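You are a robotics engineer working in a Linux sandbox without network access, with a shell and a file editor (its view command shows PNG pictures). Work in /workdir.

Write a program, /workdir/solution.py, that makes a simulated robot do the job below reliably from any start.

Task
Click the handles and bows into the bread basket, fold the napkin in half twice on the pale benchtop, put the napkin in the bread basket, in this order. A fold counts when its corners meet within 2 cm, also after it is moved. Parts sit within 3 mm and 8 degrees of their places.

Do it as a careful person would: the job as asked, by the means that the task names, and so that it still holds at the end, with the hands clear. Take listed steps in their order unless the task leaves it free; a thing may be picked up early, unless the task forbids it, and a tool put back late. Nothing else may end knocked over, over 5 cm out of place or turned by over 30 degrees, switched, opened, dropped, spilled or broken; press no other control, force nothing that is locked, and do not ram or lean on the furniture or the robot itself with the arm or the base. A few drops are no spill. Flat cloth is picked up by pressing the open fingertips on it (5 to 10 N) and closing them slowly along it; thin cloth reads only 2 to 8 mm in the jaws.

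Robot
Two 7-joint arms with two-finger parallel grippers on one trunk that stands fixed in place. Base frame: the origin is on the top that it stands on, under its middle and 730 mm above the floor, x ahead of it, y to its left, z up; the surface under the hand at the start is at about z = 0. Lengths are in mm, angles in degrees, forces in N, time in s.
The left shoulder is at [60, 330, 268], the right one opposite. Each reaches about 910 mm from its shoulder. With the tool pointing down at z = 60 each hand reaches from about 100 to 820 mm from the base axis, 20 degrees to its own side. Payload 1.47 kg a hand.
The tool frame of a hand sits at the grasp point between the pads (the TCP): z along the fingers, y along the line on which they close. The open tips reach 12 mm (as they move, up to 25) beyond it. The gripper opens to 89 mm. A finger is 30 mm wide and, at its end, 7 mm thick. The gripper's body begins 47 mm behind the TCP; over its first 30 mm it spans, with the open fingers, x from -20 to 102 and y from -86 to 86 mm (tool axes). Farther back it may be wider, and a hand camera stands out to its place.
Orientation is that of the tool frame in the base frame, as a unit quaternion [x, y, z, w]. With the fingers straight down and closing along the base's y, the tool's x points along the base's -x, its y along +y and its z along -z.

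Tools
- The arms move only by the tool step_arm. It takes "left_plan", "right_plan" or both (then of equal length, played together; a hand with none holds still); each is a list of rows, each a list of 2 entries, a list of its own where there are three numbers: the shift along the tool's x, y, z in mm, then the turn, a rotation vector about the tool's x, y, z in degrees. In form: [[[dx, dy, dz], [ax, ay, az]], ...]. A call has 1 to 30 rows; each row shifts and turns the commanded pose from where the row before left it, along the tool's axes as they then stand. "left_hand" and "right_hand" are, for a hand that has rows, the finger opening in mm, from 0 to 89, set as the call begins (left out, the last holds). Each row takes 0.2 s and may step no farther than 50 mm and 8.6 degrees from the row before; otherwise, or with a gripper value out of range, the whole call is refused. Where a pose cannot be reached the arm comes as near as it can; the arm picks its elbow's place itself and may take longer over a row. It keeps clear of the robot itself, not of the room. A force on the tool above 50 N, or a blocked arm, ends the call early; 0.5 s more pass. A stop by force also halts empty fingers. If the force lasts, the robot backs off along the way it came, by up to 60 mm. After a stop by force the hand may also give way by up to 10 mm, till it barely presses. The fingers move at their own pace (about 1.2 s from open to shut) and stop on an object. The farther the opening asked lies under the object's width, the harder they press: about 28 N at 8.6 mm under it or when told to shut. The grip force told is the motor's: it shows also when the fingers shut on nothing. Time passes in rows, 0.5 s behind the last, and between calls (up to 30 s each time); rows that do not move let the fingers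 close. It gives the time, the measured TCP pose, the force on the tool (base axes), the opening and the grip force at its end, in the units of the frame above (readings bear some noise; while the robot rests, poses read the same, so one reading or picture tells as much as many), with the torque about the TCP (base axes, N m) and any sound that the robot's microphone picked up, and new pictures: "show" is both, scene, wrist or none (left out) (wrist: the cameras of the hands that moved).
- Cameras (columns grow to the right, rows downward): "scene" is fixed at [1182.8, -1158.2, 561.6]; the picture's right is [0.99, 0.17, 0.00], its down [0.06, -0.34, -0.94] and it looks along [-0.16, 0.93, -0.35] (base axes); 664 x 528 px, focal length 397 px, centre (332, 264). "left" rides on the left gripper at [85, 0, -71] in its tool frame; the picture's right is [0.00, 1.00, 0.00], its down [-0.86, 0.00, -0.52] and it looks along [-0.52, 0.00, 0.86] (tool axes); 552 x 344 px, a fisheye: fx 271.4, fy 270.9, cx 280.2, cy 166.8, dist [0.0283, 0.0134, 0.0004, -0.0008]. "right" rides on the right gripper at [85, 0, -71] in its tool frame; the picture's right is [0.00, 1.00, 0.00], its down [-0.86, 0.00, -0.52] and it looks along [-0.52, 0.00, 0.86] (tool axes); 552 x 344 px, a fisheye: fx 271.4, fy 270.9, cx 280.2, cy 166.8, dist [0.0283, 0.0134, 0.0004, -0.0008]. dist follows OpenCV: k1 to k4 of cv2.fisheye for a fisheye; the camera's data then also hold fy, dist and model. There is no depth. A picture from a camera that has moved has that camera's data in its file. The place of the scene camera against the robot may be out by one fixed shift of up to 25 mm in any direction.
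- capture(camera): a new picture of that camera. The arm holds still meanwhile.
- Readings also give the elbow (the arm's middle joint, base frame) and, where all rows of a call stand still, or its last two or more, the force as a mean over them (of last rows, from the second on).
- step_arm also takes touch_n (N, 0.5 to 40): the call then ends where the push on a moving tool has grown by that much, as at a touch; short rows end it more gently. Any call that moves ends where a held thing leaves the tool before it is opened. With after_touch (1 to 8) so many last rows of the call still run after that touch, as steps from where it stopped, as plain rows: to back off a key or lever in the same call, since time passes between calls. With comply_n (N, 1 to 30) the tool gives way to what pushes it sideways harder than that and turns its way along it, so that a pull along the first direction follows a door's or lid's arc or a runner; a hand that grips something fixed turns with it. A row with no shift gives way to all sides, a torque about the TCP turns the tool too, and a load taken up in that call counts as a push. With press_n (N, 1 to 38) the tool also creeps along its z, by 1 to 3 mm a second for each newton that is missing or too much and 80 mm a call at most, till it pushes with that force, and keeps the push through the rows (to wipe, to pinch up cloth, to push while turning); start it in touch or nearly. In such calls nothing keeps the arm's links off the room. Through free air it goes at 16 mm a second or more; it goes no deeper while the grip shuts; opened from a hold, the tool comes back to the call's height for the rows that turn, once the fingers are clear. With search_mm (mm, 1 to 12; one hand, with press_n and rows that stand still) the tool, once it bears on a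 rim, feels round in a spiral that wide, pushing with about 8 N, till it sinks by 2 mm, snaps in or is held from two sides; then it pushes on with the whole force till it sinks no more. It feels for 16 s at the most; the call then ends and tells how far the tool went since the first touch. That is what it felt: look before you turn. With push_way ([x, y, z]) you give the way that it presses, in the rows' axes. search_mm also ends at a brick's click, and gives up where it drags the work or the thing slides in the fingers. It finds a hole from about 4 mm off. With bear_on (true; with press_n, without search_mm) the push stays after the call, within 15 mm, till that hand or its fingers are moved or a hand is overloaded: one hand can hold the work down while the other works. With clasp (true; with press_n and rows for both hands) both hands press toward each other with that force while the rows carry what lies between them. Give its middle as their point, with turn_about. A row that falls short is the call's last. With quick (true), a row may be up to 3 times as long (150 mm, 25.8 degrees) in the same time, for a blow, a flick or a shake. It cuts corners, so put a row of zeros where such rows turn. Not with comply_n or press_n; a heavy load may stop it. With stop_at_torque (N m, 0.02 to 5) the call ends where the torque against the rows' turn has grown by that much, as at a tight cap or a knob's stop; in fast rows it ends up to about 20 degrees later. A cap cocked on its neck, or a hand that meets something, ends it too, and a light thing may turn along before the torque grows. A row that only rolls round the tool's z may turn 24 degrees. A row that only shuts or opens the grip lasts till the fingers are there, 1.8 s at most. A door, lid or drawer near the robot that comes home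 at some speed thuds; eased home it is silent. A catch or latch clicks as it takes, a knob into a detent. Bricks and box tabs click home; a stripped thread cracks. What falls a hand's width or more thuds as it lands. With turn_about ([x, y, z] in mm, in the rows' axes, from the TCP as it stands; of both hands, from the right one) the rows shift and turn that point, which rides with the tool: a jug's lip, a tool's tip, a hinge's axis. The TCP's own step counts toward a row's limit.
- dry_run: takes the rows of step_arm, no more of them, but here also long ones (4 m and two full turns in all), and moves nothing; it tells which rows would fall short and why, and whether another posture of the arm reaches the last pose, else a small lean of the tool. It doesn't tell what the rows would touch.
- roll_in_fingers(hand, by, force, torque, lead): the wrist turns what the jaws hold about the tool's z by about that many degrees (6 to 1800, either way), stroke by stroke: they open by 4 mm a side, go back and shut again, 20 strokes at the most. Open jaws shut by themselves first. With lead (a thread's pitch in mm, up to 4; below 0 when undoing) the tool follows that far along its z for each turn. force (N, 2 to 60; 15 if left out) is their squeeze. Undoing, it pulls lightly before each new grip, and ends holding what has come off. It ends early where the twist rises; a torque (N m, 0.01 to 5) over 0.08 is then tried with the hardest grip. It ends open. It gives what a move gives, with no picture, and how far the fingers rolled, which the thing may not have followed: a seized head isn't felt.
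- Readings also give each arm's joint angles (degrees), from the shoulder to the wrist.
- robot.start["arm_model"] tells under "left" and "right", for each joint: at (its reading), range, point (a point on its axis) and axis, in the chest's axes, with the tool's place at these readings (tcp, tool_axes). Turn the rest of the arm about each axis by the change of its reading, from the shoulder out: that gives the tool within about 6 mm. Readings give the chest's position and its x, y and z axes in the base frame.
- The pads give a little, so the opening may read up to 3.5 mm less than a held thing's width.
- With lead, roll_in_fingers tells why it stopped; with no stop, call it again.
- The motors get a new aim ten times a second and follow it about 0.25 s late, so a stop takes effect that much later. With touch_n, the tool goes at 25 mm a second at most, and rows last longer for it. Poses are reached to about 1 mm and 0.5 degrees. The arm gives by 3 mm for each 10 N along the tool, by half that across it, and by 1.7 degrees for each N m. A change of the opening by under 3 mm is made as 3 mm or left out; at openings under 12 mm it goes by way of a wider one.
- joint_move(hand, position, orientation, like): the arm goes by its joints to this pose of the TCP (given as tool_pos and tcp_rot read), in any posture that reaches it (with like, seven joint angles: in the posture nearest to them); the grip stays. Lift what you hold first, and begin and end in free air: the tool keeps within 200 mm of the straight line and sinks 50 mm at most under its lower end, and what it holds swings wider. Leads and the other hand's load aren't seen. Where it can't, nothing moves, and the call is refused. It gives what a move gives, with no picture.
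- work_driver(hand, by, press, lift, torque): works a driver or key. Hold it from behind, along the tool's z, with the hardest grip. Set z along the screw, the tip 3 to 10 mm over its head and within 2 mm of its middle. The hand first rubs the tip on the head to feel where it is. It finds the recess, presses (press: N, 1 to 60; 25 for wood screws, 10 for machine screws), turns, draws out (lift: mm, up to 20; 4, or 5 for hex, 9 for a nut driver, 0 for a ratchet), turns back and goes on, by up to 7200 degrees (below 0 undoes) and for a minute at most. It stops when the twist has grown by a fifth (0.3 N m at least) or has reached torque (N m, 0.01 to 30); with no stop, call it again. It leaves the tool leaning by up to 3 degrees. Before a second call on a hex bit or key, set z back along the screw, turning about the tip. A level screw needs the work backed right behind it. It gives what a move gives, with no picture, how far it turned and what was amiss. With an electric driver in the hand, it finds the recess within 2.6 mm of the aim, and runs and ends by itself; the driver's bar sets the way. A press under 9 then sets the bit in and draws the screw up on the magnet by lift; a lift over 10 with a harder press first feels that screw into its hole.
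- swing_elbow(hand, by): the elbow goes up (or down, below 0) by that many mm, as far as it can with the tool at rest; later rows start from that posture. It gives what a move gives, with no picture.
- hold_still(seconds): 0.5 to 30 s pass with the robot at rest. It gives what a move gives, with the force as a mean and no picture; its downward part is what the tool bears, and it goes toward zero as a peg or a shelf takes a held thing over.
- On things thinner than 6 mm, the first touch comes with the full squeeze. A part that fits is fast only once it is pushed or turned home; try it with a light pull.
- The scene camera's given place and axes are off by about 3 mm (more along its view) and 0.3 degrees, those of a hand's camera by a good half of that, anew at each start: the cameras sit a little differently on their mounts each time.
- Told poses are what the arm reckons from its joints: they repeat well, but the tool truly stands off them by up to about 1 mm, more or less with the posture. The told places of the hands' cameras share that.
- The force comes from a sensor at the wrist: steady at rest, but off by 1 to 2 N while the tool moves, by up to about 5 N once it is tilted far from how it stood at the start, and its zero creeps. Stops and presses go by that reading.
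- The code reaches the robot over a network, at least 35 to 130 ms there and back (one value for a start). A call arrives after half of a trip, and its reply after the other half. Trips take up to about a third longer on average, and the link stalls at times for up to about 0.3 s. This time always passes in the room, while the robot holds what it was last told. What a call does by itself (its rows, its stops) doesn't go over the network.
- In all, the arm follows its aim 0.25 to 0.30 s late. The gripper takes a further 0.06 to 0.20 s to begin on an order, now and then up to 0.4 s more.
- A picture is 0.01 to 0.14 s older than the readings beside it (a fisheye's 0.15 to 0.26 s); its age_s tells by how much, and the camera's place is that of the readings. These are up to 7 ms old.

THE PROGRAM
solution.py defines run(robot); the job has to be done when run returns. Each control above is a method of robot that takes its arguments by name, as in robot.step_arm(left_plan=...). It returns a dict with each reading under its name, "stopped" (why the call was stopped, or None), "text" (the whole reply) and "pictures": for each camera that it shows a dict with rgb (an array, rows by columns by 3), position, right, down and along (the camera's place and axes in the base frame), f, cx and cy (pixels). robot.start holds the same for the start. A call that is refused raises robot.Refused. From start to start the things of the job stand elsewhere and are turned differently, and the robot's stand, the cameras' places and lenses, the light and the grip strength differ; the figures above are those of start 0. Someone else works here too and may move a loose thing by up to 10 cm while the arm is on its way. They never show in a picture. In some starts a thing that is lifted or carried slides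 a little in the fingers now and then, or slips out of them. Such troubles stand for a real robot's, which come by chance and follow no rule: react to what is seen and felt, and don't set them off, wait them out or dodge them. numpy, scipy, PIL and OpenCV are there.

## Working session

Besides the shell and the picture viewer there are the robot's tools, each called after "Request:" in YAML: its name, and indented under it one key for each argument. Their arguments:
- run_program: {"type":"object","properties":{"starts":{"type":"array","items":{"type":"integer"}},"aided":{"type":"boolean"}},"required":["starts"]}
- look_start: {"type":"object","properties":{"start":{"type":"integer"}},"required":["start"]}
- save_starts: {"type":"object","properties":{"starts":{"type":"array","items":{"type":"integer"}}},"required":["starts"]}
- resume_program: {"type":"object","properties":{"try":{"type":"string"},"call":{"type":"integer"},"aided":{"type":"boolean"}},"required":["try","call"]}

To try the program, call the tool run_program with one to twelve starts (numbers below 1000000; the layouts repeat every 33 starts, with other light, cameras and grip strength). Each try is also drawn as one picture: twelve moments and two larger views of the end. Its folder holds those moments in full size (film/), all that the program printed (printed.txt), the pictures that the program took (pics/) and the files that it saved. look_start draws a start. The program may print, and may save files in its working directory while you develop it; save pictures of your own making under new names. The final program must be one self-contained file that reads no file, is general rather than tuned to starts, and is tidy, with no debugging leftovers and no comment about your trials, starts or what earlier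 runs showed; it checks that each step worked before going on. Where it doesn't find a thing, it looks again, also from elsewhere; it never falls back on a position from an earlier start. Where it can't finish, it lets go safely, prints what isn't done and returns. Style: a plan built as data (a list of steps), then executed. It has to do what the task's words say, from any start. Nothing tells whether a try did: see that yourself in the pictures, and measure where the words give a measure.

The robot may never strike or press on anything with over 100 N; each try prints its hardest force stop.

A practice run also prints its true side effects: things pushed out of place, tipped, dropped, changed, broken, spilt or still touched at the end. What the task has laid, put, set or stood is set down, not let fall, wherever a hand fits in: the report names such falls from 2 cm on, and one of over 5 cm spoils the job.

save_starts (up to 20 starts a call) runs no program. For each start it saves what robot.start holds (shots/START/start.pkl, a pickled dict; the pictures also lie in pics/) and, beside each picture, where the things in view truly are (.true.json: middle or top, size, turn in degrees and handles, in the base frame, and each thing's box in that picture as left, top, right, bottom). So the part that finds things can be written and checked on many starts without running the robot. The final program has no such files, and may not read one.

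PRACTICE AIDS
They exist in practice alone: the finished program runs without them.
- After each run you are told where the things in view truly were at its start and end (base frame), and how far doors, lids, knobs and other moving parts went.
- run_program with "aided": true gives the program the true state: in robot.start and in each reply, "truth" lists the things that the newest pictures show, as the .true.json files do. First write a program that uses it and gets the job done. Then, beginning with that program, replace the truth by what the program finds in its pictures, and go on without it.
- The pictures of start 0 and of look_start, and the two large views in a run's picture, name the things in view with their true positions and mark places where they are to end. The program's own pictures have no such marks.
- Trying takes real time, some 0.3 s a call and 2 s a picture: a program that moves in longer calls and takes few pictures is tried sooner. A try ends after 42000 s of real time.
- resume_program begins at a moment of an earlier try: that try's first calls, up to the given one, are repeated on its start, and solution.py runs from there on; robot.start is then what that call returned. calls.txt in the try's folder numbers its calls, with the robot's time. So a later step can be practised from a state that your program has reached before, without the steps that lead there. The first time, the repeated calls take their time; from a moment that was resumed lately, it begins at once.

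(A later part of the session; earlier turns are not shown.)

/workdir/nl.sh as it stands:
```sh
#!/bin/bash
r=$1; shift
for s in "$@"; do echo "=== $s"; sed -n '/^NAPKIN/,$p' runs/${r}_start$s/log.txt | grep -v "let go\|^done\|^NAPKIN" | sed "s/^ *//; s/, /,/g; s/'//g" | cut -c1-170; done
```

Request:
run_program:
  starts: [100,105,107,110,111,136,146,162,121,150,131,127]
  aided: true

```text
start 100: the program ran to its end; ended at 150 s after 82 calls; force stops 0; side effects: none; picture: runs/118_start100/film.png
truly, at the start (base frame, mm): rope handle middle [719.0, -404.0, 44.0], turned 119.0 degrees; rope handle middle [695.0, -361.0, 44.0], turned 119.0 degrees; twine bow middle [545.0, -286.0, 14.0], turned 119.0 degrees; twine bow middle [703.0, -241.0, 11.0], turned 103.0 degrees; twine bow middle [639.0, -184.0, 19.0], turned -156.0 degrees; napkin middle [316.0, -242.0, 14.0], its own corners [[454.0, -189.0, 1.0], [399.0, -233.0, 1.0], [161.0, -260.0, 2.0], [320.0, -299.0, 1.0]], 25% lying open; pale benchtop top [276.0, -247.0, 0.0], turned 135.0 degrees; bread basket top [187.0, 103.0, 5.0], turned 135.0 degrees; wound flower pot middle [283.0, -657.0, 38.0], turned 135.0 degrees; lantern foot middle [389.0, -764.0, 83.0], turned 135.0 degrees; handle board middle [665.0, -308.0, 11.0], turned 119.0 degrees; bread basket middle [187.0, 103.0, 23.0], turned 135.0 degrees
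truly, at the end (base frame, mm): rope handle middle [719.0, -404.0, 44.0], turned 119.0 degrees; rope handle middle [460.0, -411.0, 33.0], turned 78.0 degrees; twine bow middle [545.0, -286.0, 14.0], turned 119.0 degrees; twine bow middle [703.0, -241.0, 11.0], turned 103.0 degrees; twine bow middle [639.0, -184.0, 19.0], turned -156.0 degrees; napkin middle [316.0, -242.0, 14.0], its own corners [[454.0, -189.0, 1.0], [399.0, -233.0, 1.0], [161.0, -260.0, 2.0], [320.0, -299.0, 1.0]], 25% lying open; pale benchtop top [276.0, -247.0, 0.0], turned 135.0 degrees; bread basket top [187.0, 103.0, 5.0], turned 135.0 degrees; handle board middle [665.0, -308.0, 11.0], turned 119.0 degrees

start 105: the program ran to its end; ended at 147 s after 83 calls; force stops 0; side effects: none; picture: runs/118_start105/film.png
truly, at the start (base frame, mm): rope handle middle [709.0, -377.0, 44.0], turned 131.0 degrees; rope handle middle [676.0, -339.0, 44.0], turned 131.0 degrees; twine bow middle [619.0, -345.0, 19.0], turned 45.0 degrees; twine bow middle [638.0, -199.0, 19.0], turned -40.0 degrees; twine bow middle [536.0, -182.0, 9.0], turned -7.0 degrees; napkin middle [384.0, -210.0, 15.0], its own corners [[514.0, -141.0, 1.0], [465.0, -172.0, 1.0], [237.0, -257.0, 3.0], [411.0, -241.0, 1.0]], 26% lying open; pale benchtop top [276.0, -247.0, 0.0], turned 135.0 degrees; bread basket top [187.0, 103.0, 5.0], turned 135.0 degrees; handle board middle [636.0, -294.0, 11.0], turned 131.0 degrees; bread basket middle [187.0, 103.0, 23.0], turned 135.0 degrees; wound flower pot middle [283.0, -658.0, 38.0], turned 135.0 degrees; lantern foot middle [389.0, -764.0, 83.0], turned 135.0 degrees
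truly, at the end (base frame, mm): rope handle middle [709.0, -377.0, 44.0], turned 131.0 degrees; rope handle middle [462.0, -410.0, 33.0], turned 79.0 degrees; twine bow middle [619.0, -345.0, 19.0], turned 45.0 degrees; twine bow middle [638.0, -199.0, 19.0], turned -40.0 degrees; twine bow middle [536.0, -182.0, 9.0], turned -7.0 degrees; napkin middle [384.0, -210.0, 15.0], its own corners [[514.0, -141.0, 1.0], [465.0, -172.0, 1.0], [237.0, -257.0, 3.0], [411.0, -241.0, 1.0]], 26% lying open; pale benchtop top [276.0, -247.0, 0.0], turned 135.0 degrees; bread basket top [187.0, 103.0, 5.0], turned 135.0 degrees; handle board middle [636.0, -294.0, 11.0], turned 131.0 degrees

start 107: the program ran to its end; ended at 191 s after 106 calls; force stops 0; side effects: none; picture: runs/118_start107/film.png
truly, at the start (base frame, mm): rope handle middle [749.0, -366.0, 44.0], turned 140.0 degrees; rope handle middle [710.0, -334.0, 44.0], turned 140.0 degrees; twine bow middle [638.0, -320.0, 25.0], turned 140.0 degrees; twine bow middle [644.0, -172.0, 14.0], turned 126.0 degrees; twine bow middle [562.0, -320.0, 14.0], turned -53.0 degrees; napkin middle [349.0, -193.0, 14.0], its own corners [[493.0, -159.0, 1.0], [425.0, -184.0, 1.0], [190.0, -201.0, 1.0], [372.0, -229.0, 3.0]], 27% lying open; pale benchtop top [276.0, -247.0, 0.0], turned 135.0 degrees; bread basket top [187.0, 103.0, 5.0], turned 135.0 degrees; handle board middle [664.0, -296.0, 11.0], turned 140.0 degrees; wound flower pot middle [283.0, -657.0, 38.0], turned 135.0 degrees
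truly, at the end (base frame, mm): rope handle middle [725.0, -491.0, 7.0], turned 152.0 degrees; rope handle middle [499.0, -462.0, 7.0], turned -103.0 degrees; twine bow middle [638.0, -320.0, 25.0], turned 140.0 degrees; twine bow middle [644.0, -172.0, 14.0], turned 126.0 degrees; twine bow middle [562.0, -320.0, 14.0], turned -53.0 degrees; napkin middle [349.0, -193.0, 14.0], its own corners [[493.0, -159.0, 1.0], [425.0, -184.0, 1.0], [190.0, -201.0, 1.0], [372.0, -229.0, 3.0]], 27% lying open; pale benchtop top [276.0, -247.0, 0.0], turned 135.0 degrees; bread basket top [187.0, 103.0, 5.0], turned 135.0 degrees; handle board middle [664.0, -296.0, 11.0], turned 140.0 degrees

start 110: the program ran to its end; ended at 153 s after 84 calls; force stops 0; side effects: none; picture: runs/118_start110/film.png
truly, at the start (base frame, mm): rope handle middle [775.0, -384.0, 44.0], turned 145.0 degrees; rope handle middle [733.0, -355.0, 44.0], turned 145.0 degrees; twine bow middle [621.0, -376.0, 14.0], turned -65.0 degrees; twine bow middle [596.0, -235.0, 19.0], turned -104.0 degrees; twine bow middle [721.0, -244.0, 14.0], turned 145.0 degrees; napkin middle [345.0, -228.0, 14.0], its own corners [[478.0, -173.0, 1.0], [418.0, -208.0, 1.0], [189.0, -284.0, 3.0], [382.0, -284.0, 1.0]], 28% lying open; pale benchtop top [276.0, -247.0, 0.0], turned 135.0 degrees; bread basket top [187.0, 103.0, 5.0], turned 135.0 degrees; wound flower pot middle [283.0, -657.0, 38.0], turned 135.0 degrees; lantern foot middle [389.0, -764.0, 83.0], turned 135.0 degrees; bread basket middle [187.0, 103.0, 23.0], turned 135.0 degrees; handle board middle [684.0, -321.0, 11.0], turned 145.0 degrees
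truly, at the end (base frame, mm): rope handle middle [775.0, -384.0, 44.0], turned 145.0 degrees; rope handle middle [498.0, -402.0, 7.0], turned -104.0 degrees; twine bow middle [621.0, -376.0, 14.0], turned -65.0 degrees; twine bow middle [596.0, -235.0, 19.0], turned -104.0 degrees; twine bow middle [721.0, -244.0, 14.0], turned 145.0 degrees; napkin middle [345.0, -228.0, 14.0], its own corners [[478.0, -173.0, 1.0], [418.0, -208.0, 1.0], [189.0, -284.0, 3.0], [382.0, -284.0, 1.0]], 28% lying open; pale benchtop top [276.0, -247.0, 0.0], turned 135.0 degrees; bread basket top [187.0, 103.0, 5.0], turned 135.0 degrees; wound flower pot middle [283.0, -657.0, 38.0], turned 135.0 degrees; lantern foot middle [389.0, -764.0, 83.0], turned 135.0 degrees; handle board middle [684.0, -321.0, 11.0], turned 145.0 degrees; dyed twine ball middle [432.0, -891.0, 34.0], turned -5.0 degrees

start 111: the program ran to its end; ended at 144 s after 81 calls; force stops 0; side effects: none; picture: runs/118_start111/film.png
truly, at the start (base frame, mm): rope handle middle [742.0, -362.0, 44.0], turned 143.0 degrees; rope handle middle [702.0, -332.0, 44.0], turned 143.0 degrees; twine bow middle [631.0, -353.0, 19.0], turned -171.0 degrees; twine bow middle [704.0, -246.0, 11.0], turned 141.0 degrees; twine bow middle [537.0, -198.0, 14.0], turned -126.0 degrees; napkin middle [322.0, -235.0, 14.0], its own corners [[458.0, -164.0, 1.0], [385.0, -204.0, 1.0], [169.0, -284.0, 4.0], [351.0, -281.0, 1.0]], 26% lying open; pale benchtop top [276.0, -247.0, 0.0], turned 135.0 degrees; bread basket top [187.0, 103.0, 5.0], turned 135.0 degrees; bread basket middle [187.0, 103.0, 23.0], turned 135.0 degrees; handle board middle [654.0, -296.0, 11.0], turned 143.0 degrees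; wound flower pot middle [283.0, -657.0, 38.0], turned 135.0 degrees
truly, at the end (base frame, mm): rope handle middle [742.0, -362.0, 44.0], turned 143.0 degrees; rope handle middle [485.0, -409.0, 7.0], turned -102.0 degrees; twine bow middle [631.0, -353.0, 19.0], turned -171.0 degrees; twine bow middle [704.0, -246.0, 11.0], turned 141.0 degrees; twine bow middle [537.0, -198.0, 14.0], turned -126.0 degrees; napkin middle [322.0, -235.0, 14.0], its own corners [[458.0, -164.0, 1.0], [385.0, -204.0, 1.0], [169.0, -284.0, 4.0], [351.0, -281.0, 1.0]], 26% lying open; pale benchtop top [276.0, -247.0, 0.0], turned 135.0 degrees; bread basket top [187.0, 103.0, 5.0], turned 135.0 degrees; wound flower pot middle [283.0, -657.0, 38.0], turned 135.0 degrees; lantern foot middle [389.0, -764.0, 83.0], turned 135.0 degrees; handle board middle [654.0, -296.0, 11.0], turned 143.0 degrees; dyed twine ball middle [432.0, -891.0, 34.0], turned -5.0 degrees

start 136: the program ran to its end; ended at 1460 s after 887 calls; force stops 0; side effects: none; picture: runs/118_start136/film.png
truly, at the start (base frame, mm): rope handle middle [410.0, -567.0, 44.0], turned 91.0 degrees; rope handle middle [409.0, -517.0, 44.0], turned 91.0 degrees; twine bow middle [339.0, -362.0, 17.0], turned -45.0 degrees; twine bow middle [473.0, -417.0, 19.0], turned -103.0 degrees; twine bow middle [445.0, -322.0, 19.0], turned -47.0 degrees; napkin middle [241.0, -151.0, 15.0], its own corners [[370.0, -219.0, 1.0], [311.0, -204.0, 1.0], [131.0, -47.0, 1.0], [212.0, -187.0, 7.0]], 24% lying open; pale benchtop top [170.0, -120.0, 0.0], turned 90.0 degrees; bread basket top [355.0, 190.0, 5.0], turned 90.0 degrees; handle board middle [408.0, -457.0, 11.0], turned 91.0 degrees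; bread basket middle [355.0, 190.0, 23.0], turned 90.0 degrees
truly, at the end (base frame, mm): rope handle middle [352.0, 69.0, 68.0], turned 90.0 degrees; rope handle middle [353.0, 304.0, 68.0], turned 90.0 degrees; twine bow middle [235.0, 186.0, 49.0], turned -91.0 degrees; twine bow middle [235.0, 116.0, 49.0], turned 90.0 degrees; twine bow middle [235.0, 256.0, 49.0], turned -90.0 degrees; napkin middle [395.0, -106.0, 3.0], its own corners [[242.0, -25.0, 4.0], [249.0, -260.0, 1.0], [547.0, -245.0, 15.0], [541.0, -13.0, 8.0]], 85% lying open; pale benchtop top [170.0, -120.0, 0.0], turned 90.0 degrees; bread basket top [353.0, 186.0, 5.0], turned 90.0 degrees; handle board middle [407.0, -457.0, 11.0], turned 91.0 degrees

start 146: the program ran to its end; ended at 1471 s after 903 calls; force stops 1, the hardest at 50 N; side effects: none; picture: runs/118_start146/film.png
truly, at the start (base frame, mm): rope handle middle [344.0, -665.0, 44.0], turned 103.0 degrees; rope handle middle [332.0, -616.0, 44.0], turned 103.0 degrees; twine bow middle [238.0, -565.0, 14.0], turned -91.0 degrees; twine bow middle [249.0, -427.0, 10.0], turned -38.0 degrees; twine bow middle [326.0, -433.0, 19.0], turned 169.0 degrees; napkin middle [72.0, -180.0, 13.0], its own corners [[213.0, -233.0, 9.0], [148.0, -230.0, 1.0], [-28.0, -67.0, 1.0], [51.0, -247.0, 1.0]], 30% lying open; pale benchtop top [70.0, -220.0, 0.0], turned 90.0 degrees; bread basket top [255.0, 90.0, 5.0], turned 90.0 degrees; bread basket middle [255.0, 90.0, 23.0], turned 90.0 degrees; lantern foot middle [-215.0, -665.0, 83.0], turned 90.0 degrees
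truly, at the end (base frame, mm): rope handle middle [253.0, -33.0, 68.0], turned 90.0 degrees; rope handle middle [254.0, 202.0, 68.0], turned 90.0 degrees; napkin middle [249.0, -186.0, 5.0], its own corners [[230.0, -77.0, 1.0], [182.0, -345.0, 1.0], [405.0, -321.0, 2.0], [340.0, -62.0, 1.0]], 72% lying open; pale benchtop top [70.0, -220.0, 0.0], turned 90.0 degrees; bread basket top [253.0, 85.0, 5.0], turned 90.0 degrees; bread basket middle [253.0, 85.0, 23.0], turned 90.0 degrees; handle board middle [318.0, -558.0, 11.0], turned 104.0 degrees

start 162: the program ran to its end; ended at 1245 s after 750 calls; force stops 0; side effects: none; picture: runs/118_start162/film.png
truly, at the start (base frame, mm): rope handle middle [318.0, -665.0, 44.0], turned 88.0 degrees; rope handle middle [319.0, -615.0, 44.0], turned 88.0 degrees; twine bow middle [256.0, -505.0, 19.0], turned 71.0 degrees; twine bow middle [415.0, -560.0, 14.0], turned 88.0 degrees; twine bow middle [363.0, -435.0, 19.0], turned -168.0 degrees; napkin middle [89.0, -167.0, 14.0], its own corners [[225.0, -218.0, 1.0], [154.0, -207.0, 1.0], [-45.0, -77.0, 1.0], [87.0, -229.0, 1.0]], 26% lying open; pale benchtop top [70.0, -220.0, 0.0], turned 90.0 degrees; bread basket top [255.0, 90.0, 5.0], turned 90.0 degrees; bread basket middle [255.0, 90.0, 23.0], turned 90.0 degrees; lantern foot middle [-215.0, -665.0, 83.0], turned 90.0 degrees; handle board middle [321.0, -555.0, 11.0], turned 88.0 degrees; dyed twine ball middle [-275.0, -785.0, 34.0], turned -50.0 degrees; wound flower pot middle [-215.0, -515.0, 38.0], turned 90.0 degrees
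truly, at the end (base frame, mm): rope handle middle [253.0, -32.0, 68.0], turned 90.0 degrees; rope handle middle [254.0, 203.0, 68.0], turned 90.0 degrees; twine bow middle [136.0, 86.0, 49.0], turned 90.0 degrees; twine bow middle [136.0, 16.0, 49.0], turned -90.0 degrees; twine bow middle [137.0, 156.0, 49.0], turned -90.0 degrees; napkin middle [242.0, 108.0, 11.0], its own corners [[303.0, 17.0, 6.0], [320.0, 38.0, 8.0], [322.0, 39.0, 6.0], [318.0, 57.0, 6.0]], 26% lying open; pale benchtop top [70.0, -220.0, 0.0], turned 90.0 degrees; bread basket top [254.0, 86.0, 5.0], turned 90.0 degrees; bread basket middle [254.0, 86.0, 23.0], turned 90.0 degrees

start 121: the program ran to its end; ended at 1367 s after 827 calls; force stops 0; side effects: none; picture: runs/118_start121/film.png
truly, at the start (base frame, mm): rope handle middle [398.0, -204.0, 44.0], turned 89.0 degrees; rope handle middle [399.0, -154.0, 44.0], turned 89.0 degrees; twine bow middle [347.0, -106.0, 19.0], turned 20.0 degrees; twine bow middle [323.0, -45.0, 9.0], turned 67.0 degrees; twine bow middle [470.0, 35.0, 11.0], turned 95.0 degrees; napkin middle [207.0, 179.0, 14.0], its own corners [[345.0, 140.0, 1.0], [268.0, 157.0, 1.0], [43.0, 229.0, 1.0], [200.0, 104.0, 1.0]], 27% lying open; pale benchtop top [120.0, 230.0, 0.0], turned 90.0 degrees; bread basket top [305.0, 540.0, 5.0], turned 90.0 degrees; handle board middle [401.0, -94.0, 11.0], turned 89.0 degrees; bread basket middle [305.0, 540.0, 23.0], turned 90.0 degrees
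truly, at the end (base frame, mm): rope handle middle [302.0, 419.0, 68.0], turned 90.0 degrees; rope handle middle [302.0, 654.0, 68.0], turned 90.0 degrees; twine bow middle [184.0, 466.0, 49.0], turned -91.0 degrees; twine bow middle [184.0, 606.0, 49.0], turned -90.0 degrees; twine bow middle [184.0, 536.0, 49.0], turned -91.0 degrees; napkin middle [294.0, 214.0, 7.0], its own corners [[230.0, 340.0, 15.0], [409.0, 375.0, 1.0], [399.0, 62.0, 1.0], [257.0, 57.0, 18.0]], 59% lying open; pale benchtop top [120.0, 230.0, 0.0], turned 90.0 degrees; bread basket top [302.0, 536.0, 5.0], turned 90.0 degrees; bread basket middle [302.0, 536.0, 23.0], turned 90.0 degrees

start 150: the program ran to its end; ended at 153 s after 91 calls; force stops 0; side effects: none; picture: runs/118_start150/film.png
truly, at the start (base frame, mm): rope handle middle [329.0, -607.0, 44.0], turned 88.0 degrees; rope handle middle [331.0, -557.0, 44.0], turned 88.0 degrees; twine bow middle [326.0, -526.0, 19.0], turned 7.0 degrees; twine bow middle [378.0, -370.0, 19.0], turned 17.0 degrees; twine bow middle [310.0, -363.0, 19.0], turned 42.0 degrees; napkin middle [131.0, -168.0, 16.0], its own corners [[252.0, -235.0, 1.0], [198.0, -221.0, 1.0], [-18.0, -93.0, 1.0], [117.0, -208.0, 9.0]], 26% lying open; pale benchtop top [120.0, -170.0, 0.0], turned 90.0 degrees; bread basket top [305.0, 140.0, 5.0], turned 90.0 degrees; bread basket middle [305.0, 140.0, 23.0], turned 90.0 degrees; handle board middle [333.0, -497.0, 11.0], turned 88.0 degrees
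truly, at the end (base frame, mm): rope handle middle [329.0, -607.0, 44.0], turned 88.0 degrees; rope handle middle [124.0, -690.0, 7.0], turned 16.0 degrees; twine bow middle [326.0, -526.0, 19.0], turned 7.0 degrees; twine bow middle [378.0, -370.0, 19.0], turned 17.0 degrees; twine bow middle [310.0, -363.0, 19.0], turned 42.0 degrees; napkin middle [131.0, -168.0, 16.0], its own corners [[252.0, -235.0, 1.0], [198.0, -221.0, 1.0], [-18.0, -93.0, 1.0], [117.0, -208.0, 9.0]], 26% lying open; pale benchtop top [120.0, -170.0, 0.0], turned 90.0 degrees; bread basket top [305.0, 140.0, 5.0], turned 90.0 degrees; lantern foot middle [-165.0, -615.0, 83.0], turned 90.0 degrees; dyed twine ball middle [-225.0, -735.0, 34.0], turned -50.0 degrees; wound flower pot middle [-165.0, -465.0, 38.0], turned 90.0 degrees; handle board middle [333.0, -497.0, 11.0], turned 88.0 degrees

start 131: the program ran to its end; ended at 1457 s after 1009 calls; force stops 0; side effects: bb cloth on the floor; picture: runs/118_start131/film.png
truly, at the start (base frame, mm): rope handle middle [381.0, -488.0, 44.0], turned 89.0 degrees; rope handle middle [381.0, -438.0, 44.0], turned 89.0 degrees; twine bow middle [311.0, -315.0, 11.0], turned 90.0 degrees; twine bow middle [416.0, -409.0, 19.0], turned 165.0 degrees; twine bow middle [416.0, -243.0, 17.0], turned -113.0 degrees; napkin middle [227.0, -102.0, 14.0], its own corners [[347.0, -187.0, 1.0], [278.0, -160.0, 1.0], [104.0, 8.0, 1.0], [201.0, -141.0, 8.0]], 26% lying open; pale benchtop top [120.0, -70.0, 0.0], turned 90.0 degrees; bread basket top [305.0, 240.0, 5.0], turned 90.0 degrees; handle board middle [382.0, -378.0, 11.0], turned 89.0 degrees
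truly, at the end (base frame, mm): rope handle middle [304.0, 118.0, 68.0], turned 90.0 degrees; rope handle middle [303.0, 353.0, 68.0], turned 90.0 degrees; twine bow middle [186.0, 305.0, 49.0], turned 91.0 degrees; twine bow middle [186.0, 165.0, 49.0], turned -87.0 degrees; twine bow middle [186.0, 235.0, 49.0], turned -90.0 degrees; napkin middle [526.0, 71.0, -713.0], its own corners [[525.0, -19.0, -725.0], [444.0, 132.0, -712.0], [466.0, 135.0, -703.0], [619.0, -2.0, -729.0]], 18% lying open; pale benchtop top [120.0, -70.0, 0.0], turned 90.0 degrees; bread basket top [303.0, 235.0, 5.0], turned 90.0 degrees

start 127: the program ran to its end; ended at 141 s after 80 calls; force stops 0; side effects: none; picture: runs/118_start127/film.png
truly, at the start (base frame, mm): rope handle middle [700.0, -391.0, 44.0], turned 125.0 degrees; rope handle middle [672.0, -350.0, 44.0], turned 125.0 degrees; twine bow middle [530.0, -245.0, 19.0], turned -146.0 degrees; twine bow middle [617.0, -162.0, 19.0], turned -37.0 degrees; twine bow middle [697.0, -258.0, 10.0], turned -66.0 degrees; napkin middle [379.0, -190.0, 14.0], its own corners [[505.0, -130.0, 1.0], [442.0, -160.0, 1.0], [217.0, -229.0, 1.0], [424.0, -241.0, 1.0]], 31% lying open; pale benchtop top [276.0, -247.0, 0.0], turned 135.0 degrees; bread basket top [187.0, 103.0, 5.0], turned 135.0 degrees; bread basket middle [187.0, 103.0, 23.0], turned 135.0 degrees; handle board middle [637.0, -301.0, 11.0], turned 125.0 degrees; wound flower pot middle [283.0, -657.0, 38.0], turned 135.0 degrees; lantern foot middle [389.0, -764.0, 83.0], turned 135.0 degrees
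truly, at the end (base frame, mm): rope handle middle [700.0, -391.0, 44.0], turned 125.0 degrees; rope handle middle [469.0, -372.0, 7.0], turned -102.0 degrees; twine bow middle [530.0, -245.0, 19.0], turned -146.0 degrees; twine bow middle [617.0, -162.0, 19.0], turned -37.0 degrees; twine bow middle [697.0, -258.0, 10.0], turned -66.0 degrees; napkin middle [379.0, -190.0, 14.0], its own corners [[505.0, -130.0, 1.0], [442.0, -160.0, 1.0], [217.0, -229.0, 1.0], [424.0, -241.0, 1.0]], 31% lying open; pale benchtop top [276.0, -247.0, 0.0], turned 135.0 degrees; bread basket top [187.0, 103.0, 5.0], turned 135.0 degrees; handle board middle [637.0, -301.0, 11.0], turned 125.0 degrees
```

```bash
cd /workdir; for s in 100 105 107 150; do echo == $s; cut -c1-330 runs/118_start$s/log.txt | tail -5; done
```

```text
== 100
setback (click in the left handle): the right arm can't get there
    approach l0 short 3.0 t40
   laid [-280,360]
EXC TypeError("lies_flat() missing 2 required positional arguments: 'hem' and 'yaw'") [('run', 2465), ('execute', 2183), ('click_in', 1646), ('set_in', 1625), ('fetch_handle', 1606), ('find_fallen_handle', 1230), ('new', 2309), ('fallen_handle_near', 1220), ('<genexpr>', 1220), ('handle_at', 1025)]
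cpu 15
== 105
setback (click in the left handle): the right arm can't get there
    approach l0 short -0.9 t40
   laid [-280,360]
EXC TypeError("lies_flat() missing 2 required positional arguments: 'hem' and 'yaw'") [('run', 2465), ('execute', 2183), ('click_in', 1646), ('set_in', 1625), ('fetch_handle', 1606), ('find_fallen_handle', 1230), ('new', 2309), ('fallen_handle_near', 1220), ('<genexpr>', 1220), ('handle_at', 1025)]
cpu 15
== 107
   sw the right arm was held up: stopped (right hand): the held thing left the tool; the commanded pose is now the measured one [-12.0, 30.0, -1.0, 84.0, 45.0, 55.0, 94.0]
    approach l0 short -55.2 t40
   laid []
EXC TypeError("lies_flat() missing 2 required positional arguments: 'hem' and 'yaw'") [('run', 2465), ('execute', 2183), ('click_in', 1646), ('set_in', 1625), ('fetch_handle', 1606), ('find_fallen_handle', 1230), ('new', 2309), ('fallen_handle_near', 1220), ('<genexpr>', 1220), ('handle_at', 1025)]
cpu 18
== 150
setback (click in the left handle): the left handle does not go into its holes
    approach l-14 short -19.0 t14
   laid [-520,360]
EXC TypeError("lies_flat() missing 2 required positional arguments: 'hem' and 'yaw'") [('run', 2465), ('execute', 2183), ('click_in', 1646), ('set_in', 1625), ('fetch_handle', 1606), ('find_fallen_handle', 1230), ('new', 2309), ('fallen_handle_near', 1220), ('<genexpr>', 1220), ('handle_at', 1025)]
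cpu 12
```

```bash
cd /workdir && ./nl.sh 118 162 131 | cut -c1-150
```

```text
=== 162
NAP t783 n96 [[6,245,1],[17,316,1],[147,515,1],[-5,383,1]] d[72,305,138,238,71,201] area 0.28 rect [106,296]
seen [(c2:3,0.99),(c3:3,0.87),(c0:63,0.86)] []
pinch 32 [(l,c0:53,[58,254],2.3)]
== draw_out
NAP t822 n99 [[82,24,13],[78,111,1],[152,358,1],[42,181,1]] d[88,341,162,258,79,208] area 0.24 rect [108,266]
seen [(c2:4,0.98),(c3:4,0.96)] []
pinch 32 [(r,c3:27,[65,195],2.1)]
pair span 158 [90,90] [2.3,2.3]
hung span 247 [2.3,2.3] t862
== hang_on
NAP t874 n102 [[125,259,5],[184,127,3],[-107,48,1],[-120,279,5]] d[145,314,246,302,340,231] area 0.77 rect [319,261]
seen [(c2:1,0.98),(c1:4,0.98)] [304]
== put_down
NAP t909 n108 [[125,259,5],[184,127,3],[-107,48,1],[-125,280,4]] d[145,314,251,302,345,233] area 0.83 rect [312,275]
seen [(c2:2,0.98),(c1:2,0.98),(c3:45,0.91)] [302]
pinch 32 [(r,c2:31,[-96,78],2.1)]
== draw_out
NAP t940 n111 [[100,220,5],[161,90,3],[-141,41,13],[-151,240,6]] d[144,300,252,306,346,199] area 0.79 rect [316,257]
seen [] []
== put_down
NAP t970 n117 [[100,220,5],[162,90,3],[-133,10,1],[-151,240,6]] d[144,314,252,306,347,231] area 0.82 rect [313,267]
seen [(c2:1,0.97),(c1:3,0.94)] [306]
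pinch 32 [(l,c1:32,[141,114],2.1)]
pinch 32 [(r,c2:29,[-126,39],2.3)]
pair span 277 [0,0] [2.1,2.3]
hung span 286 [2.1,2.3] t1020
== hang_by_hem
NAP t1039 n120 [[162,27,1],[158,294,17],[-150,298,12],[-150,35,1]] d[268,413,312,308,403,263] area 0.97 rect [316,290]
seen [(c3:2,0.98),(c0:5,0.96),(c1:20,0.95),(c2:17,0.94)] [308,315]
pinch 32 [(l,c1:108,[144,187],2.1)]
pinch 32 [(r,c2:111,[-125,190],2.1)]
pair span 270 [0,-180] [2.1,2.1]
hanging t1082 n121 [[157,-24,-39],[150,-14,-35],[-159,-9,-32],[-150,-13,-32]] d[13,316,307,309,300,10]
landed t1086 n122 [[158,22,3],[154,27,1],[-158,22,1],[-155,22,2]] d[7,316,313,312,309,3]
NAP t1113 n128 [[158,22,3],[154,27,1],[-158,22,1],[-154,22,2]] d[7,316,312,312,308,4] area 0.54 rect [320,160]
pinch 40 [(l,c1:152,[3,30],14.0),(r,c1:207,[1,167],14.7)]
pinch 44 [(l,c1:152,[3,30],3.2),(r,c1:207,[1,167],2.8)]
hanging t1153 n129 [[166,23,18],[163,42,7],[157,43,6],[160,33,19]] d[22,25,12,6,15,17]
landed t1158 n130 [[78,22,1],[88,39,3],[80,37,1],[61,24,1]] d[20,15,17,8,31,23]
NAP t1172 n132 [[79,22,1],[88,39,3],[81,37,1],[61,24,1]] d[19,15,18,8,31,24] area 0.28 rect [169,162]
NAP t1196 n136 [[79,22,1],[88,39,3],[81,37,1],[61,24,1]] d[19,15,18,8,31,24] area 0.28 rect [170,162]
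pinch 58 [(r,c3:136,[-56,95],7.6)]
hanging t1224 n137 [[246,54,16],[267,57,2],[271,59,1],[308,78,47]] d[25,30,73,5,64,62]
landed t1229 n138 [[241,167,6],[262,151,8],[263,149,6],[281,153,6]] d[26,28,42,3,19,18]
NAP t1245 n142 [[241,168,6],[262,151,8],[263,149,6],[281,153,6]] d[27,29,43,3,19,18] area 0.29 rect [169,168]
LEFT []
cpu 95
=== 131
NAP t764 n96 [[-111,175,1],[-84,244,1],[84,418,1],[-65,321,8]] d[74,312,153,242,80,178] area 0.27 rect [97,298]
seen [(c2:1,0.98),(c0:3,0.89)] []
pinch 32 [(l,c1:40,[-68,208],0.8)]
pinch 40 [(l,c1:40,[-68,208],1.9)]
== draw_out
NAP t811 n99 [[108,18,5],[85,52,1],[66,303,2],[52,118,2]] d[41,288,115,252,74,186] area 0.24 rect [92,280]
seen [(c2:2,0.98)] []
== put_down
NAP t827 n102 [[115,-17,-9],[85,52,1],[66,303,2],[52,118,2]] d[76,324,149,252,74,186] area 0.30 rect [97,331]
seen [(c2:1,0.98),(c2:91,0.92)] []
pinch 32 [(l,c2:69,[25,248],4.1)]
== draw_out
setback (spread the napkin): the napkin is nowhere to be seen
== put_down
setback (spread the napkin): the napkin is nowhere to be seen
== put_down
sw the right arm finds no way to [221. 321. 326.] [67.0,24.0,1.0,70.0,-16.0,78.0,54.0]
setback (spread the napkin): the napkin is nowhere to be seen
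== put_down
setback (spread the napkin): the napkin is nowhere to be seen
== put_down
setback (spread the napkin): the napkin is nowhere to be seen
== put_down
setback (spread the napkin): the napkin is nowhere to be seen
== put_down
sw the right arm finds no way to [221. 321. 326.] [67.0,23.0,0.0,71.0,-14.0,83.0,53.0]
setback (spread the napkin): the napkin is nowhere to be seen
== put_down
sw the right arm finds no way to [221. 321. 326.] [68.0,25.0,1.0,69.0,-15.0,79.0,53.0]
setback (spread the napkin): the napkin is nowhere to be seen
== put_down
EXC TimeoutError(limit) [(run,2468),(execute,2183),(spread,1973),(g,2412),(look,1738),(look,529),(travel,493),(swing_to,2351),(swing_to,431),(swing,44
cpu 123
```

```bash
cd /workdir && grep -n "^def lies_flat" src/*.py; cat dev/undef.py; head -5 runs/118_start100/log.txt | cut -c1-200; head -5 runs/118_start127/log.txt | cut -c1-200;  head -8 runs/118_start107/log.txt | cut -c1-200; head -8 runs/118_start150/log.txt | cut -c1-200; sed -n 140,420p src/k_parts.py
```

```text
src/g_bow.py:119:def lies_flat(handle):
src/m_napkin.py:474:def lies_flat(cloth, hem, yaw):
import sys,dis,builtins,types
src=open(sys.argv[1] if len(sys.argv)>1 else '/workdir/solution.py').read(); g={}; c=compile(src,'s','exec'); exec(c,g)
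def walk(c):
    for i in dis.get_instructions(c):
        if i.opname=='LOAD_GLOBAL' and i.argval not in g and not hasattr(builtins,i.argval): print('UNDEFINED',i.argval,c.co_name,i.positions.lineno)
    for k in c.co_consts:
        if isinstance(k,types.CodeType): walk(k)
walk(c); print('checked')
done: find the things on the bench
  100 take top r l40 hold [-1,13] o 9.1  firm
   sw the right arm finds no way to [ 94. 175. 240.] [60.0, 4.0, 23.0, 125.0, -24.0, 40.0, 31.0]
   dabs 120 0  o 9.1 basket [0.9,0.2]y-0.4
setback (click in the left handle): the right arm can't get there
done: find the things on the bench
  93 take top r l40 hold [0,13] o 9.2  firm
   sw the right arm finds no way to [ 95. 176. 240.] [63.0, 4.0, 20.0, 125.0, -24.0, 40.0, 31.0]
   dabs 112 0  o 9.2 basket [1.4,-0.1]y-0.1
setback (click in the left handle): the right arm can't get there
done: find the things on the bench
  96 take top r l40 hold [0,12] o 8.9  firm
   !! joint_move 108.3 stopped (right hand): the held thing left the tool; the commanded pose is now the measured one
   sw the right arm was held up: stopped (right hand): the held thing left the tool; the commanded pose is now the measured one [62.0, 1.0, 11.0, 115.0, -1.0, 63.0, 49.0]
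setback (click in the left handle): the handle has slipped
    approach l0 short -37.3 t40
   laid []
  153 take top r l40 hold [1,13] o 7.2  firm
done: find the things on the bench
  99 take top r l0 hold [0,13] o 8.8  firm
    approach l0 short -5.8 t0
   dabs 121 0  o 10.4 basket [0.2,-0.4]y0.1
setback (click in the left handle): the left handle does not go into its holes
    approach l-14 short -19.0 t14
   laid [-520,360]
EXC TypeError("lies_flat() missing 2 required positional arguments: 'hem' and 'yaw'") [('run', 2465), ('execute', 2183), ('click_in', 1646), ('set_in', 1625), ('fetch_handle', 1606), ('find_fallen_han
        places = itertools.product(self.free_spots(self.arm, taker), range(0, 360, 30))
        rough = [(min(30, self.strain(taker, pose) + awkwardness(BY_LOOPS, pose, self.rig.boxes)), place)
                 for place in places for pose in [lying(kind, *place, 90).carrying(SIDE_GRIP).shifted(12 * UP)]]
        return (option for _, option in best_first(rough, with_rests))

    # ---- moves

    def approach(self, arm, pose, back, beyond=0, **options):
        """Comes up to a pose against the way of back, feeling its way; gives how far short it stopped."""
        rig = self.rig
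        start = pose.shifted(20 * back)
        if not rig.try_travel(arm, start, pose):
            self.failed += [(arm, pose)] * 2
            raise Setback(f"the {arm.name} arm can't get there")
        rig.reach(arm, start.lifted_to(max(start.p[2] + 10, 115)), **options)
        if not rig.glide(arm, start, stride=5, touch_n=6):
            rig.reach(arm, start)
            rig.glide(arm, pose.shifted(-beyond * back), stride=3, touch_n=3)
        return (arm.pose.p - pose.p) @ back

    def take(self, parts, seat):
        """Takes up the part that is easiest to get at, and gives its pose."""
        rig, kind = self.rig, seat.kind
        plans = cheapest((*self.plan(part, seat), part) for part in parts)
        if not plans:
            raise Setback(f"no hand gets at the {kind.name}" if parts else f"the {kind.name} is not where it was")
        _, grip, arm, (pose, *onward), part = plans[0]
        self.failed.append((arm, pose))
        if self.approach(arm, pose, -pose.R[:, 2], opening=grip.opening) > 4:
            raise Setback(f"the fingers met something on their way to the {kind.name}")
        rig.wait(arm, 1, opening=0)
        self.arm, self.kind, self.grip, self.held, self.firm = arm, kind, grip, arm.pose.inverse().carrying(part), bool(onward)
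        if not self.holds():
            self.release()
            raise Setback(f"the fingers missed the {kind.name}")
        self.failed.pop()
        arm.hang = 50 * (kind is HANDLE)
        rig.glide(arm, arm.pose.shifted(20 * UP), stride=5)
        rig.rise(arm)
        return part

    def holds(self):
        return self.arm is not None and 0.7 * self.grip.width < self.arm.opening < self.grip.width + 5

    def check_held(self):
        if not self.holds():
            self.rig.losses.append(at_height(self.arm.pose.p, 0))
            raise Setback(f"the {self.kind.name} has slipped")

    def measure(self):
        """Looks whether a bow has slid in the fingers; what the camera can tell is the part across its line of sight."""
        self.check_held()
        if self.grip is BY_LOOPS:
            tool, view = self.arm.pose, self.rig.see(self.arm)
            bow = tool.carrying(Pose(self.held.p * [1, 0, 1], self.held.R))
            sight = unit(bow.p - view.eye.p)
            shifts = np.array([0.7 * sight, tool.R[:, 1], 4 * np.cross(sight, tool.R[:, 1])])
            bow, match = fit_bow([BowSight(view, bow.p, self.arm.opening)], bow, shifts, (2, 2, 2), 300, trust=6)
            self.held = tool.inverse().carrying(bow)
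            self.firm &= match > 170

    def release(self):
        arm, opening, rig = self.arm, self.grip.opening, self.rig
        for _ in range(3):
            rig.wait(arm, 2, opening=opening)
            if arm.opening > opening - 4:
                break
        self.arm, arm.hang = None, 0
        rig.glide(arm, arm.pose.shifted(-25 * arm.pose.R[:, 2]), stride=8)
        rig.rise(arm)

    def lay(self, stages=()):
        """Sets what the hand holds down at the first of some places that it gets to, or else anyhow."""
        arm = self.arm
        anyhow = ((spot, arm.easiest(spot + (30 + arm.hang) * UP, heading(spot - arm.base))) for spot in self.free_spots(arm))
        for place, pose in itertools.chain(itertools.islice(stages, 4), anyhow):
            with contextlib.suppress(Setback):
                self.approach(arm, pose, UP, beyond=4 + arm.hang)
                break
        else:
            raise Setback(f"there is no place to set the {self.kind.name} down")
        self.laid = [place] if arm.opening > 2 else []
        self.rig.losses += [place] * (arm.opening <= 2)
        self.failed.append((arm, pose))
        self.release()

    def insert(self, seat):
        """Brings the held part over its seat as that stands now, and feels its pegs into the holes."""
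        arm, pose = self.arm, self.seat_pose(seat)
        if pose is not None:
            self.scene.find_seat(seat, arm, heading(pose.R[:, 1]) - 90)
            self.measure()
            pose = self.seat_pose(seat)
        if pose is None:
            raise Setback(f"the {arm.name} hand can't bring the {seat.name} to its seat")
        self.failed.append((arm, pose))
        self.rig.snapped = False
        self.feel_in(pose, seat)
        self.failed.pop()

    def feel_in(self, pose, seat):
        """Dabs the pegs on the rim where the holes are likeliest, till they sink in. Close to its hole, a peg's point dips a little."""
        rig, arm, axes = self.rig, self.arm, (self.scene.basket.R @ seat.place.R).T[:2]

        def dab(spot):
            rim = max(heights[-5:])
            hover = max(rim + 2.5, pose.p[2] + PEG_LENGTH)
            rig.glide(arm, arm.pose.lifted_to(hover), pose.shifted(spot @ axes).lifted_to(hover), stride=10)
            rig.glide(arm, arm.pose.lifted_to(rim - 7), stride=2, touch_n=4)
            self.check_held()
            if rim - arm.pose.p[2] < 5:
                heights.append(arm.pose.p[2])
            return axes @ (arm.pose.p - pose.p), max(0, rim - arm.pose.p[2])

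        self.approach(arm, pose.shifted(6 * axes[0]), UP, beyond=6)      # beside the holes, to feel how high the rim is
        self.check_held()
        heights, borne = [arm.pose.p[2]], [0]                            # borne: how far across it the rim has been felt
        odds = (1 + norm(2 * SPOTS / seat.kind.doubt) ** 2) ** -2
        for _ in range(50 if heights[0] > pose.p[2] - 4 else 0):
            spot = SPOTS[odds.argmax()]
            at, dip = dab(spot)
            off = norm(SPOTS - at)
            if rig.snapped or dip >= 5 and min(borne) - 1.5 < at[1] < max(borne) + 1.5:
                return
            if dip < 5:
                odds *= 0.05 + np.exp(-(dip - 1.6 * np.maximum(0, 1.9 - off)) ** 2 / 0.7)
                odds *= 1 - 0.7 * (np.minimum(off, norm(SPOTS - spot)) < 0.7)
                borne += [at[1]] * int(dip < 0.7)
            elif dab(at + [5, 0])[1] < 3:
                odds *= 0.002 + np.exp(-off ** 2)
                borne.append(at[1])
            else:                                                        # past the rim's edge
                odds *= 0.002 + (np.sign(at[1]) * (at[1] - SPOTS[:, 1]) > 7)
        self.firm = False
        raise Setback(f"the {seat.name} does not go into its holes")

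    def press(self, arm, *pushes):
        """Pushes down till something clicks, giving way sideways so that it can't jam, and eases off again."""
        rig, down, height = self.rig, (-UP @ arm.pose.R).tolist(), arm.pose.p[2]
        for push in pushes:
            if not rig.snapped and arm.pose.p[2] > height - 10:
                rig.wait(arm, 10, press_n=push, comply_n=2, push_way=down)
        rig.wait(arm, 5, press_n=2, comply_n=1, push_way=down)

    def straighten(self, bow):
        """Shuts the fingers on the sides of a bow that stands in its hole, which turns it into line; tells whether a hand could."""
        self.scene.mark(without=bow)
        options = cheapest((awkwardness(BY_SIDES, pose, self.rig.boxes) + self.strain(arm, pose), arm, pose)
                           for cost, pose in grip_poses(BY_SIDES, bow) if cost < FIRM for arm in self.rig.arms)
        for _, arm, pose in options[:1]:
            if self.approach(arm, pose, -pose.R[:, 2], opening=BY_SIDES.opening) < 4:
                self.rig.wait(arm, 3, opening=BY_SIDES.width - 4)
            self.arm, self.grip = arm, BY_SIDES
            self.release()
        return bool(options)

    def line_up(self, seat):
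        """Makes sure that a bow stands straight in its hole, for once clicked it can't be turned; else it counts as loose."""
        scene = self.scene
        for allowed in (2, MOST_SKEW, MOST_SKEW):
            scene.find_basket()
            part = scene.basket.carrying(seat.place)
            skew = min((abs(wrap(heading(bow.R[:, 0]) - heading(part.R[:, 0]), 180)) for bow in scene.look_at_bows(part.p, 200)
                        if norm(bow.p - part.p) < 6 and tilt(bow.R[:, 2]) < 15), default=90)
            if skew < allowed or skew > 35 or not self.straighten(part):
                break
        if skew >= MOST_SKEW:
            scene.filled.remove(seat)
            self.laid = [part.p]
            raise Setback(f"the {seat.name} does not stand in line")

    def press_home(self, seat):
        """Presses on a part that stands loosely in its seat, with the shut fingertips."""
        scene, rig = self.scene, self.rig
        if seat.kind is TWINE_BOW:
            self.line_up(seat)
        else:
            scene.find_basket()
        part = scene.basket.carrying(seat.place)
        scene.mark(without=part)
        top, yaw = part.p + seat.kind.shape[:, 2].max() * UP, heading(part.R[:, 0])
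        options = []
        for arm, quarter in itertools.product(rig.arms, range(4)):
            R = arm.easiest(top + 25 * UP, yaw + 90 * quarter).R
            pose = Pose(top - np.average(TIP_FACE @ R.T, 0, np.exp(-2 * TIP_FACE @ R[2])), R)      # its lowest part goes on top
            options.append((self.strain(arm, pose) + tilt(-R[:, 2]) / 3 + np.where(room(pose, 0, rig.boxes) < 3, np.inf, 0), arm, pose))
        for _, arm, pose in cheapest(options)[:1]:
            short = self.approach(arm, pose, UP, beyond=6, opening=0)
            if -4 < short < 15:
                self.press(arm, 22, 38, 38)
            elif short < 0 and seat.kind is HANDLE:
                scene.filled.remove(seat)
                self.laid = [part.p]
            rig.rise(arm)

    # ---- steps

    def fetch_handle(self, seat):
        scene = self.scene
        if not self.laid:
            scene.find_racked(arms=[self.plan(scene.board.carrying((scene.racked or RACK)[0]), seat)[2] or self.rig.arms[0]])
        if scene.racked and not self.laid:
            try:
                self.take([scene.board.carrying(scene.racked[0])], seat)
            except Setback:
                self.misses += 1
                if self.misses % 3 == 0:      # what hides its holes is no standing handle
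                    scene.rack = [place for place in scene.rack if place is not scene.racked[0]]
                raise
            scene.racked.pop(0)
        else:
            places, racked, self.laid = self.laid + self.rig.losses[:3], scene.racked, []
            scene.racked = list(scene.rack)      # unless it is found elsewhere
            handle = scene.find_fallen_handle(*places)
            scene.racked = racked
            handle = self.take(both_ways(handle), seat)
            self.firm &= lies_flat(handle)      # only then is it seen well enough
            self.rig.losses.clear()

    def fetch_bow(self, seat):
        scene = self.scene
        if not self.laid:
            scene.find_bows(*self.rig.losses[:3])
            self.laid = [min(scene.bows, key=lambda bow: self.plan(bow, seat)[0]).p]
        near = [bow for bow in scene.look_at_bows(self.laid.pop(), 200) if any(bow is loose for loose in scene.bows)]
        bow = self.take(near, seat)
        scene.bows = [other for other in scene.bows if other is not bow]

    def set_in(self, seat):
        """A part is set down and taken anew till it is held in a grip in which it can go into its seat."""
        for _ in range(4):
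            if not self.holds():
                (self.fetch_handle if seat.kind is HANDLE else self.fetch_bow)(seat)
                self.scene.mark()
                self.measure()
            if self.seat_pose(seat) is not None:
                break
            self.slants.append(tilt(self.held.R[:, 2]))
            self.lay(self.stages(seat))
        else:
            raise Setback(f"no grip is found for the {seat.name}")
        self.insert(seat)
        self.slants = []
        if self.grip is BY_TOP:
            pose = self.arm.pose.shifted(-4 * UP)
            self.press(self.arm, 25)
            if not self.rig.snapped:      # it may have slid in the fingers instead of sinking in
                self.feel_in(pose, seat)
        self.release()
        self.scene.filled.append(seat)

    def click_in(self, seat):
        if seat not in self.scene.filled:
            self.set_in(seat)
        if not self.rig.snapped:
            self.press_home(seat)
        self.scene.mark()

    def check_clicked(self, seat):
        if not self.rig.snapped:
            raise Setback(f"the {seat.name} has not clicked")

    def let_go(self):
        """Sets down whatever is between the fingers, and takes the hands up."""
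        if self.arm is not None and (self.arm.opening > 2 or self.kind is HANDLE):      # a handle may hang on a finger
            self.lay()
        self.arm = None
        for arm in self.rig.arms:
            arm.hang = 0
            self.rig.rise(arm)

    def recover(self):
        """Goes on with a part that is still held well; else frees the hand and notes where the part went."""
        if self.holds():
            self.rig.rise(self.arm)
        else:
            self.let_go()
```

```bash
cd /workdir && python3 - <<'EOF'
import pickle,numpy as np
st,C=pickle.load(open('runs/118_start100/calls.pkl','rb'))
for i,(n,a,r) in enumerate(C):
    if i>50 and i<76:
        if isinstance(r,str): print(i,n,np.round(a.get('position',0)),np.round(a.get('like',0)),'REF',r[:200])
        elif n=='joint_move': print(i,n,a['hand'],np.round(a['position']),np.round(a['like']),r['t'],np.round(r['right_joint angles']),np.round(r['left_joint angles']))
        else: print(i,n,r.get('t'))
EOF
for d in runs/10[567]_*; do s=${d##*start}; echo -n "$d L$((s%33)): "; grep -m1 "take top" $d/log.txt | tr -s ' ' | tr '\n' ' '; grep -c "finds no way" $d/log.txt; done
```

```text
51 step_arm 100.3
52 joint_move right [ 402. -116.  244.] [ 22. -23.  -1. 143.  34.  52.  -1.] 103.3 [ 22. -23.  -1. 143.  34.  52.  -1.] [-117.   23.   -4.   78.    2.   79.   -1.]
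53 joint_move right [203.  95. 240.] [ 63.  -6.   0. 123.  20.  63. -96.] 106.2 [ 56.  -5.   7. 122.  21.  64. -97.] [-117.   23.   -4.   78.    2.   79.   -1.]
54 step_arm 107.2
55 capture None
56 step_arm 108.7
57 capture None
58 joint_move right [105. 178. 240.] [ 83.  -1.   0. 119.   6.  51. 154.] 115.1 [ 65.  -1.  18. 119.   6.  50. 154.] [-117.   23.   -4.   78.    2.   79.   -1.]
59 step_arm 116.3
60 capture None
61 joint_move right [155. 177. 181.] [ 65.   4.  19. 125. -24.  40.  30.] 119.6 [ 60.   4.  23. 125. -24.  40.  31.] [-117.   23.   -4.   78.    2.   79.   -1.]
62 joint_move right [342. -56. 233.] [ 65. -24. -13. 142. -26.  53. -38.] 122.1 [ 62. -23. -10. 142. -25.  53. -39.] [-117.   23.   -4.   78.    2.   79.   -1.]
63 joint_move right [ 508. -421.  240.] [  66.  -13.  -73.  118.  -13.   66. -169.] 125.4 [  66.  -11.  -74.  118.  -12.   66. -170.] [-117.   23.   -4.   78.    2.   79.   -1.]
64 dry_run None
65 step_arm 127.1
66 step_arm 128.5
67 step_arm 129.5
68 step_arm 131.8
69 step_arm 133.4
70 step_arm 135.0
71 step_arm 136.2
72 joint_move right [ 578. -417.  216.] [ -2.  10.  -0. 108. -20.  63.  97.] 142.6 [  0.  10.  -3. 108. -20.  63.  97.] [-117.   23.   -4.   78.    2.   79.   -1.]
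73 step_arm 143.6
74 capture None
75 step_arm 145.3
runs/105_start100 L1:  96 take top r l30 hold [0,13] o 9.1 firm 1
runs/105_start103 L4:  89 take top r l0 hold [0,13] o 8.6 firm 0
runs/105_start113 L14:  105 take top r l-0 hold [0,13] o 9.0 firm 0
runs/105_start117 L18:  103 take top r l0 hold [-1,12] o 8.7 firm 0
runs/105_start142 L10:  104 take top r l40 hold [-1,13] o 9.0 firm 0
runs/105_start149 L17:  86 take top l l-0 hold [0,12] o 8.6 firm 0
runs/105_start152 L20:  102 take top r l20 hold [0,13] o 9.6 firm 8
runs/105_start99 L0:  92 take top r l30 hold [1,12] o 8.7 firm 5
runs/106_start166 L1:  98 take top r l30 hold [1,13] o 9.2 firm 0
runs/106_start169 L4:  88 take top r l0 hold [0,13] o 8.6 firm 2
runs/106_start172 L7:  99 take top r l30 hold [1,13] o 8.8 firm 0
runs/106_start179 L14:  106 take top r l0 hold [0,13] o 8.8 firm 0
runs/106_start182 L17:  88 take top l l0 hold [0,13] o 8.9 firm 0
runs/106_start183 L18:  102 take top r l0 hold [0,13] o 8.7 firm 0
runs/106_start185 L20:  100 take top r l20 hold [0,12] o 10.4 firm 0
runs/106_start187 L22:  87 take top l l0 hold [0,13] o 8.7 firm 0
runs/106_start194 L29:  88 take top l l0 hold [1,13] o 8.8 firm 0
runs/106_start195 L30:  102 take top r l0 hold [0,12] o 9.0 firm 0
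runs/107_start166 L1:  95 take top r l30 hold [0,13] o 9.2 firm 0
runs/107_start172 L7:  96 take top r l30 hold [0,12] o 0.0 firm 0
runs/107_start182 L17:  89 take top l l0 hold [0,12] o 8.9 firm 0
runs/107_start185 L20:  104 take top r l20 hold [0,13] o 10.0 firm 5
runs/107_start187 L22:  87 take top l l0 hold [0,13] o 8.7 firm 0
runs/107_start194 L29:  88 take top l l0 hold [0,13] o 8.8 firm 0
runs/107_start195 L30:  103 take top r l0 hold [0,13] o 9.0 firm 0
runs/107_start197 L32:  101 take top r l20 hold [0,12] o 9.9 firm 3
```

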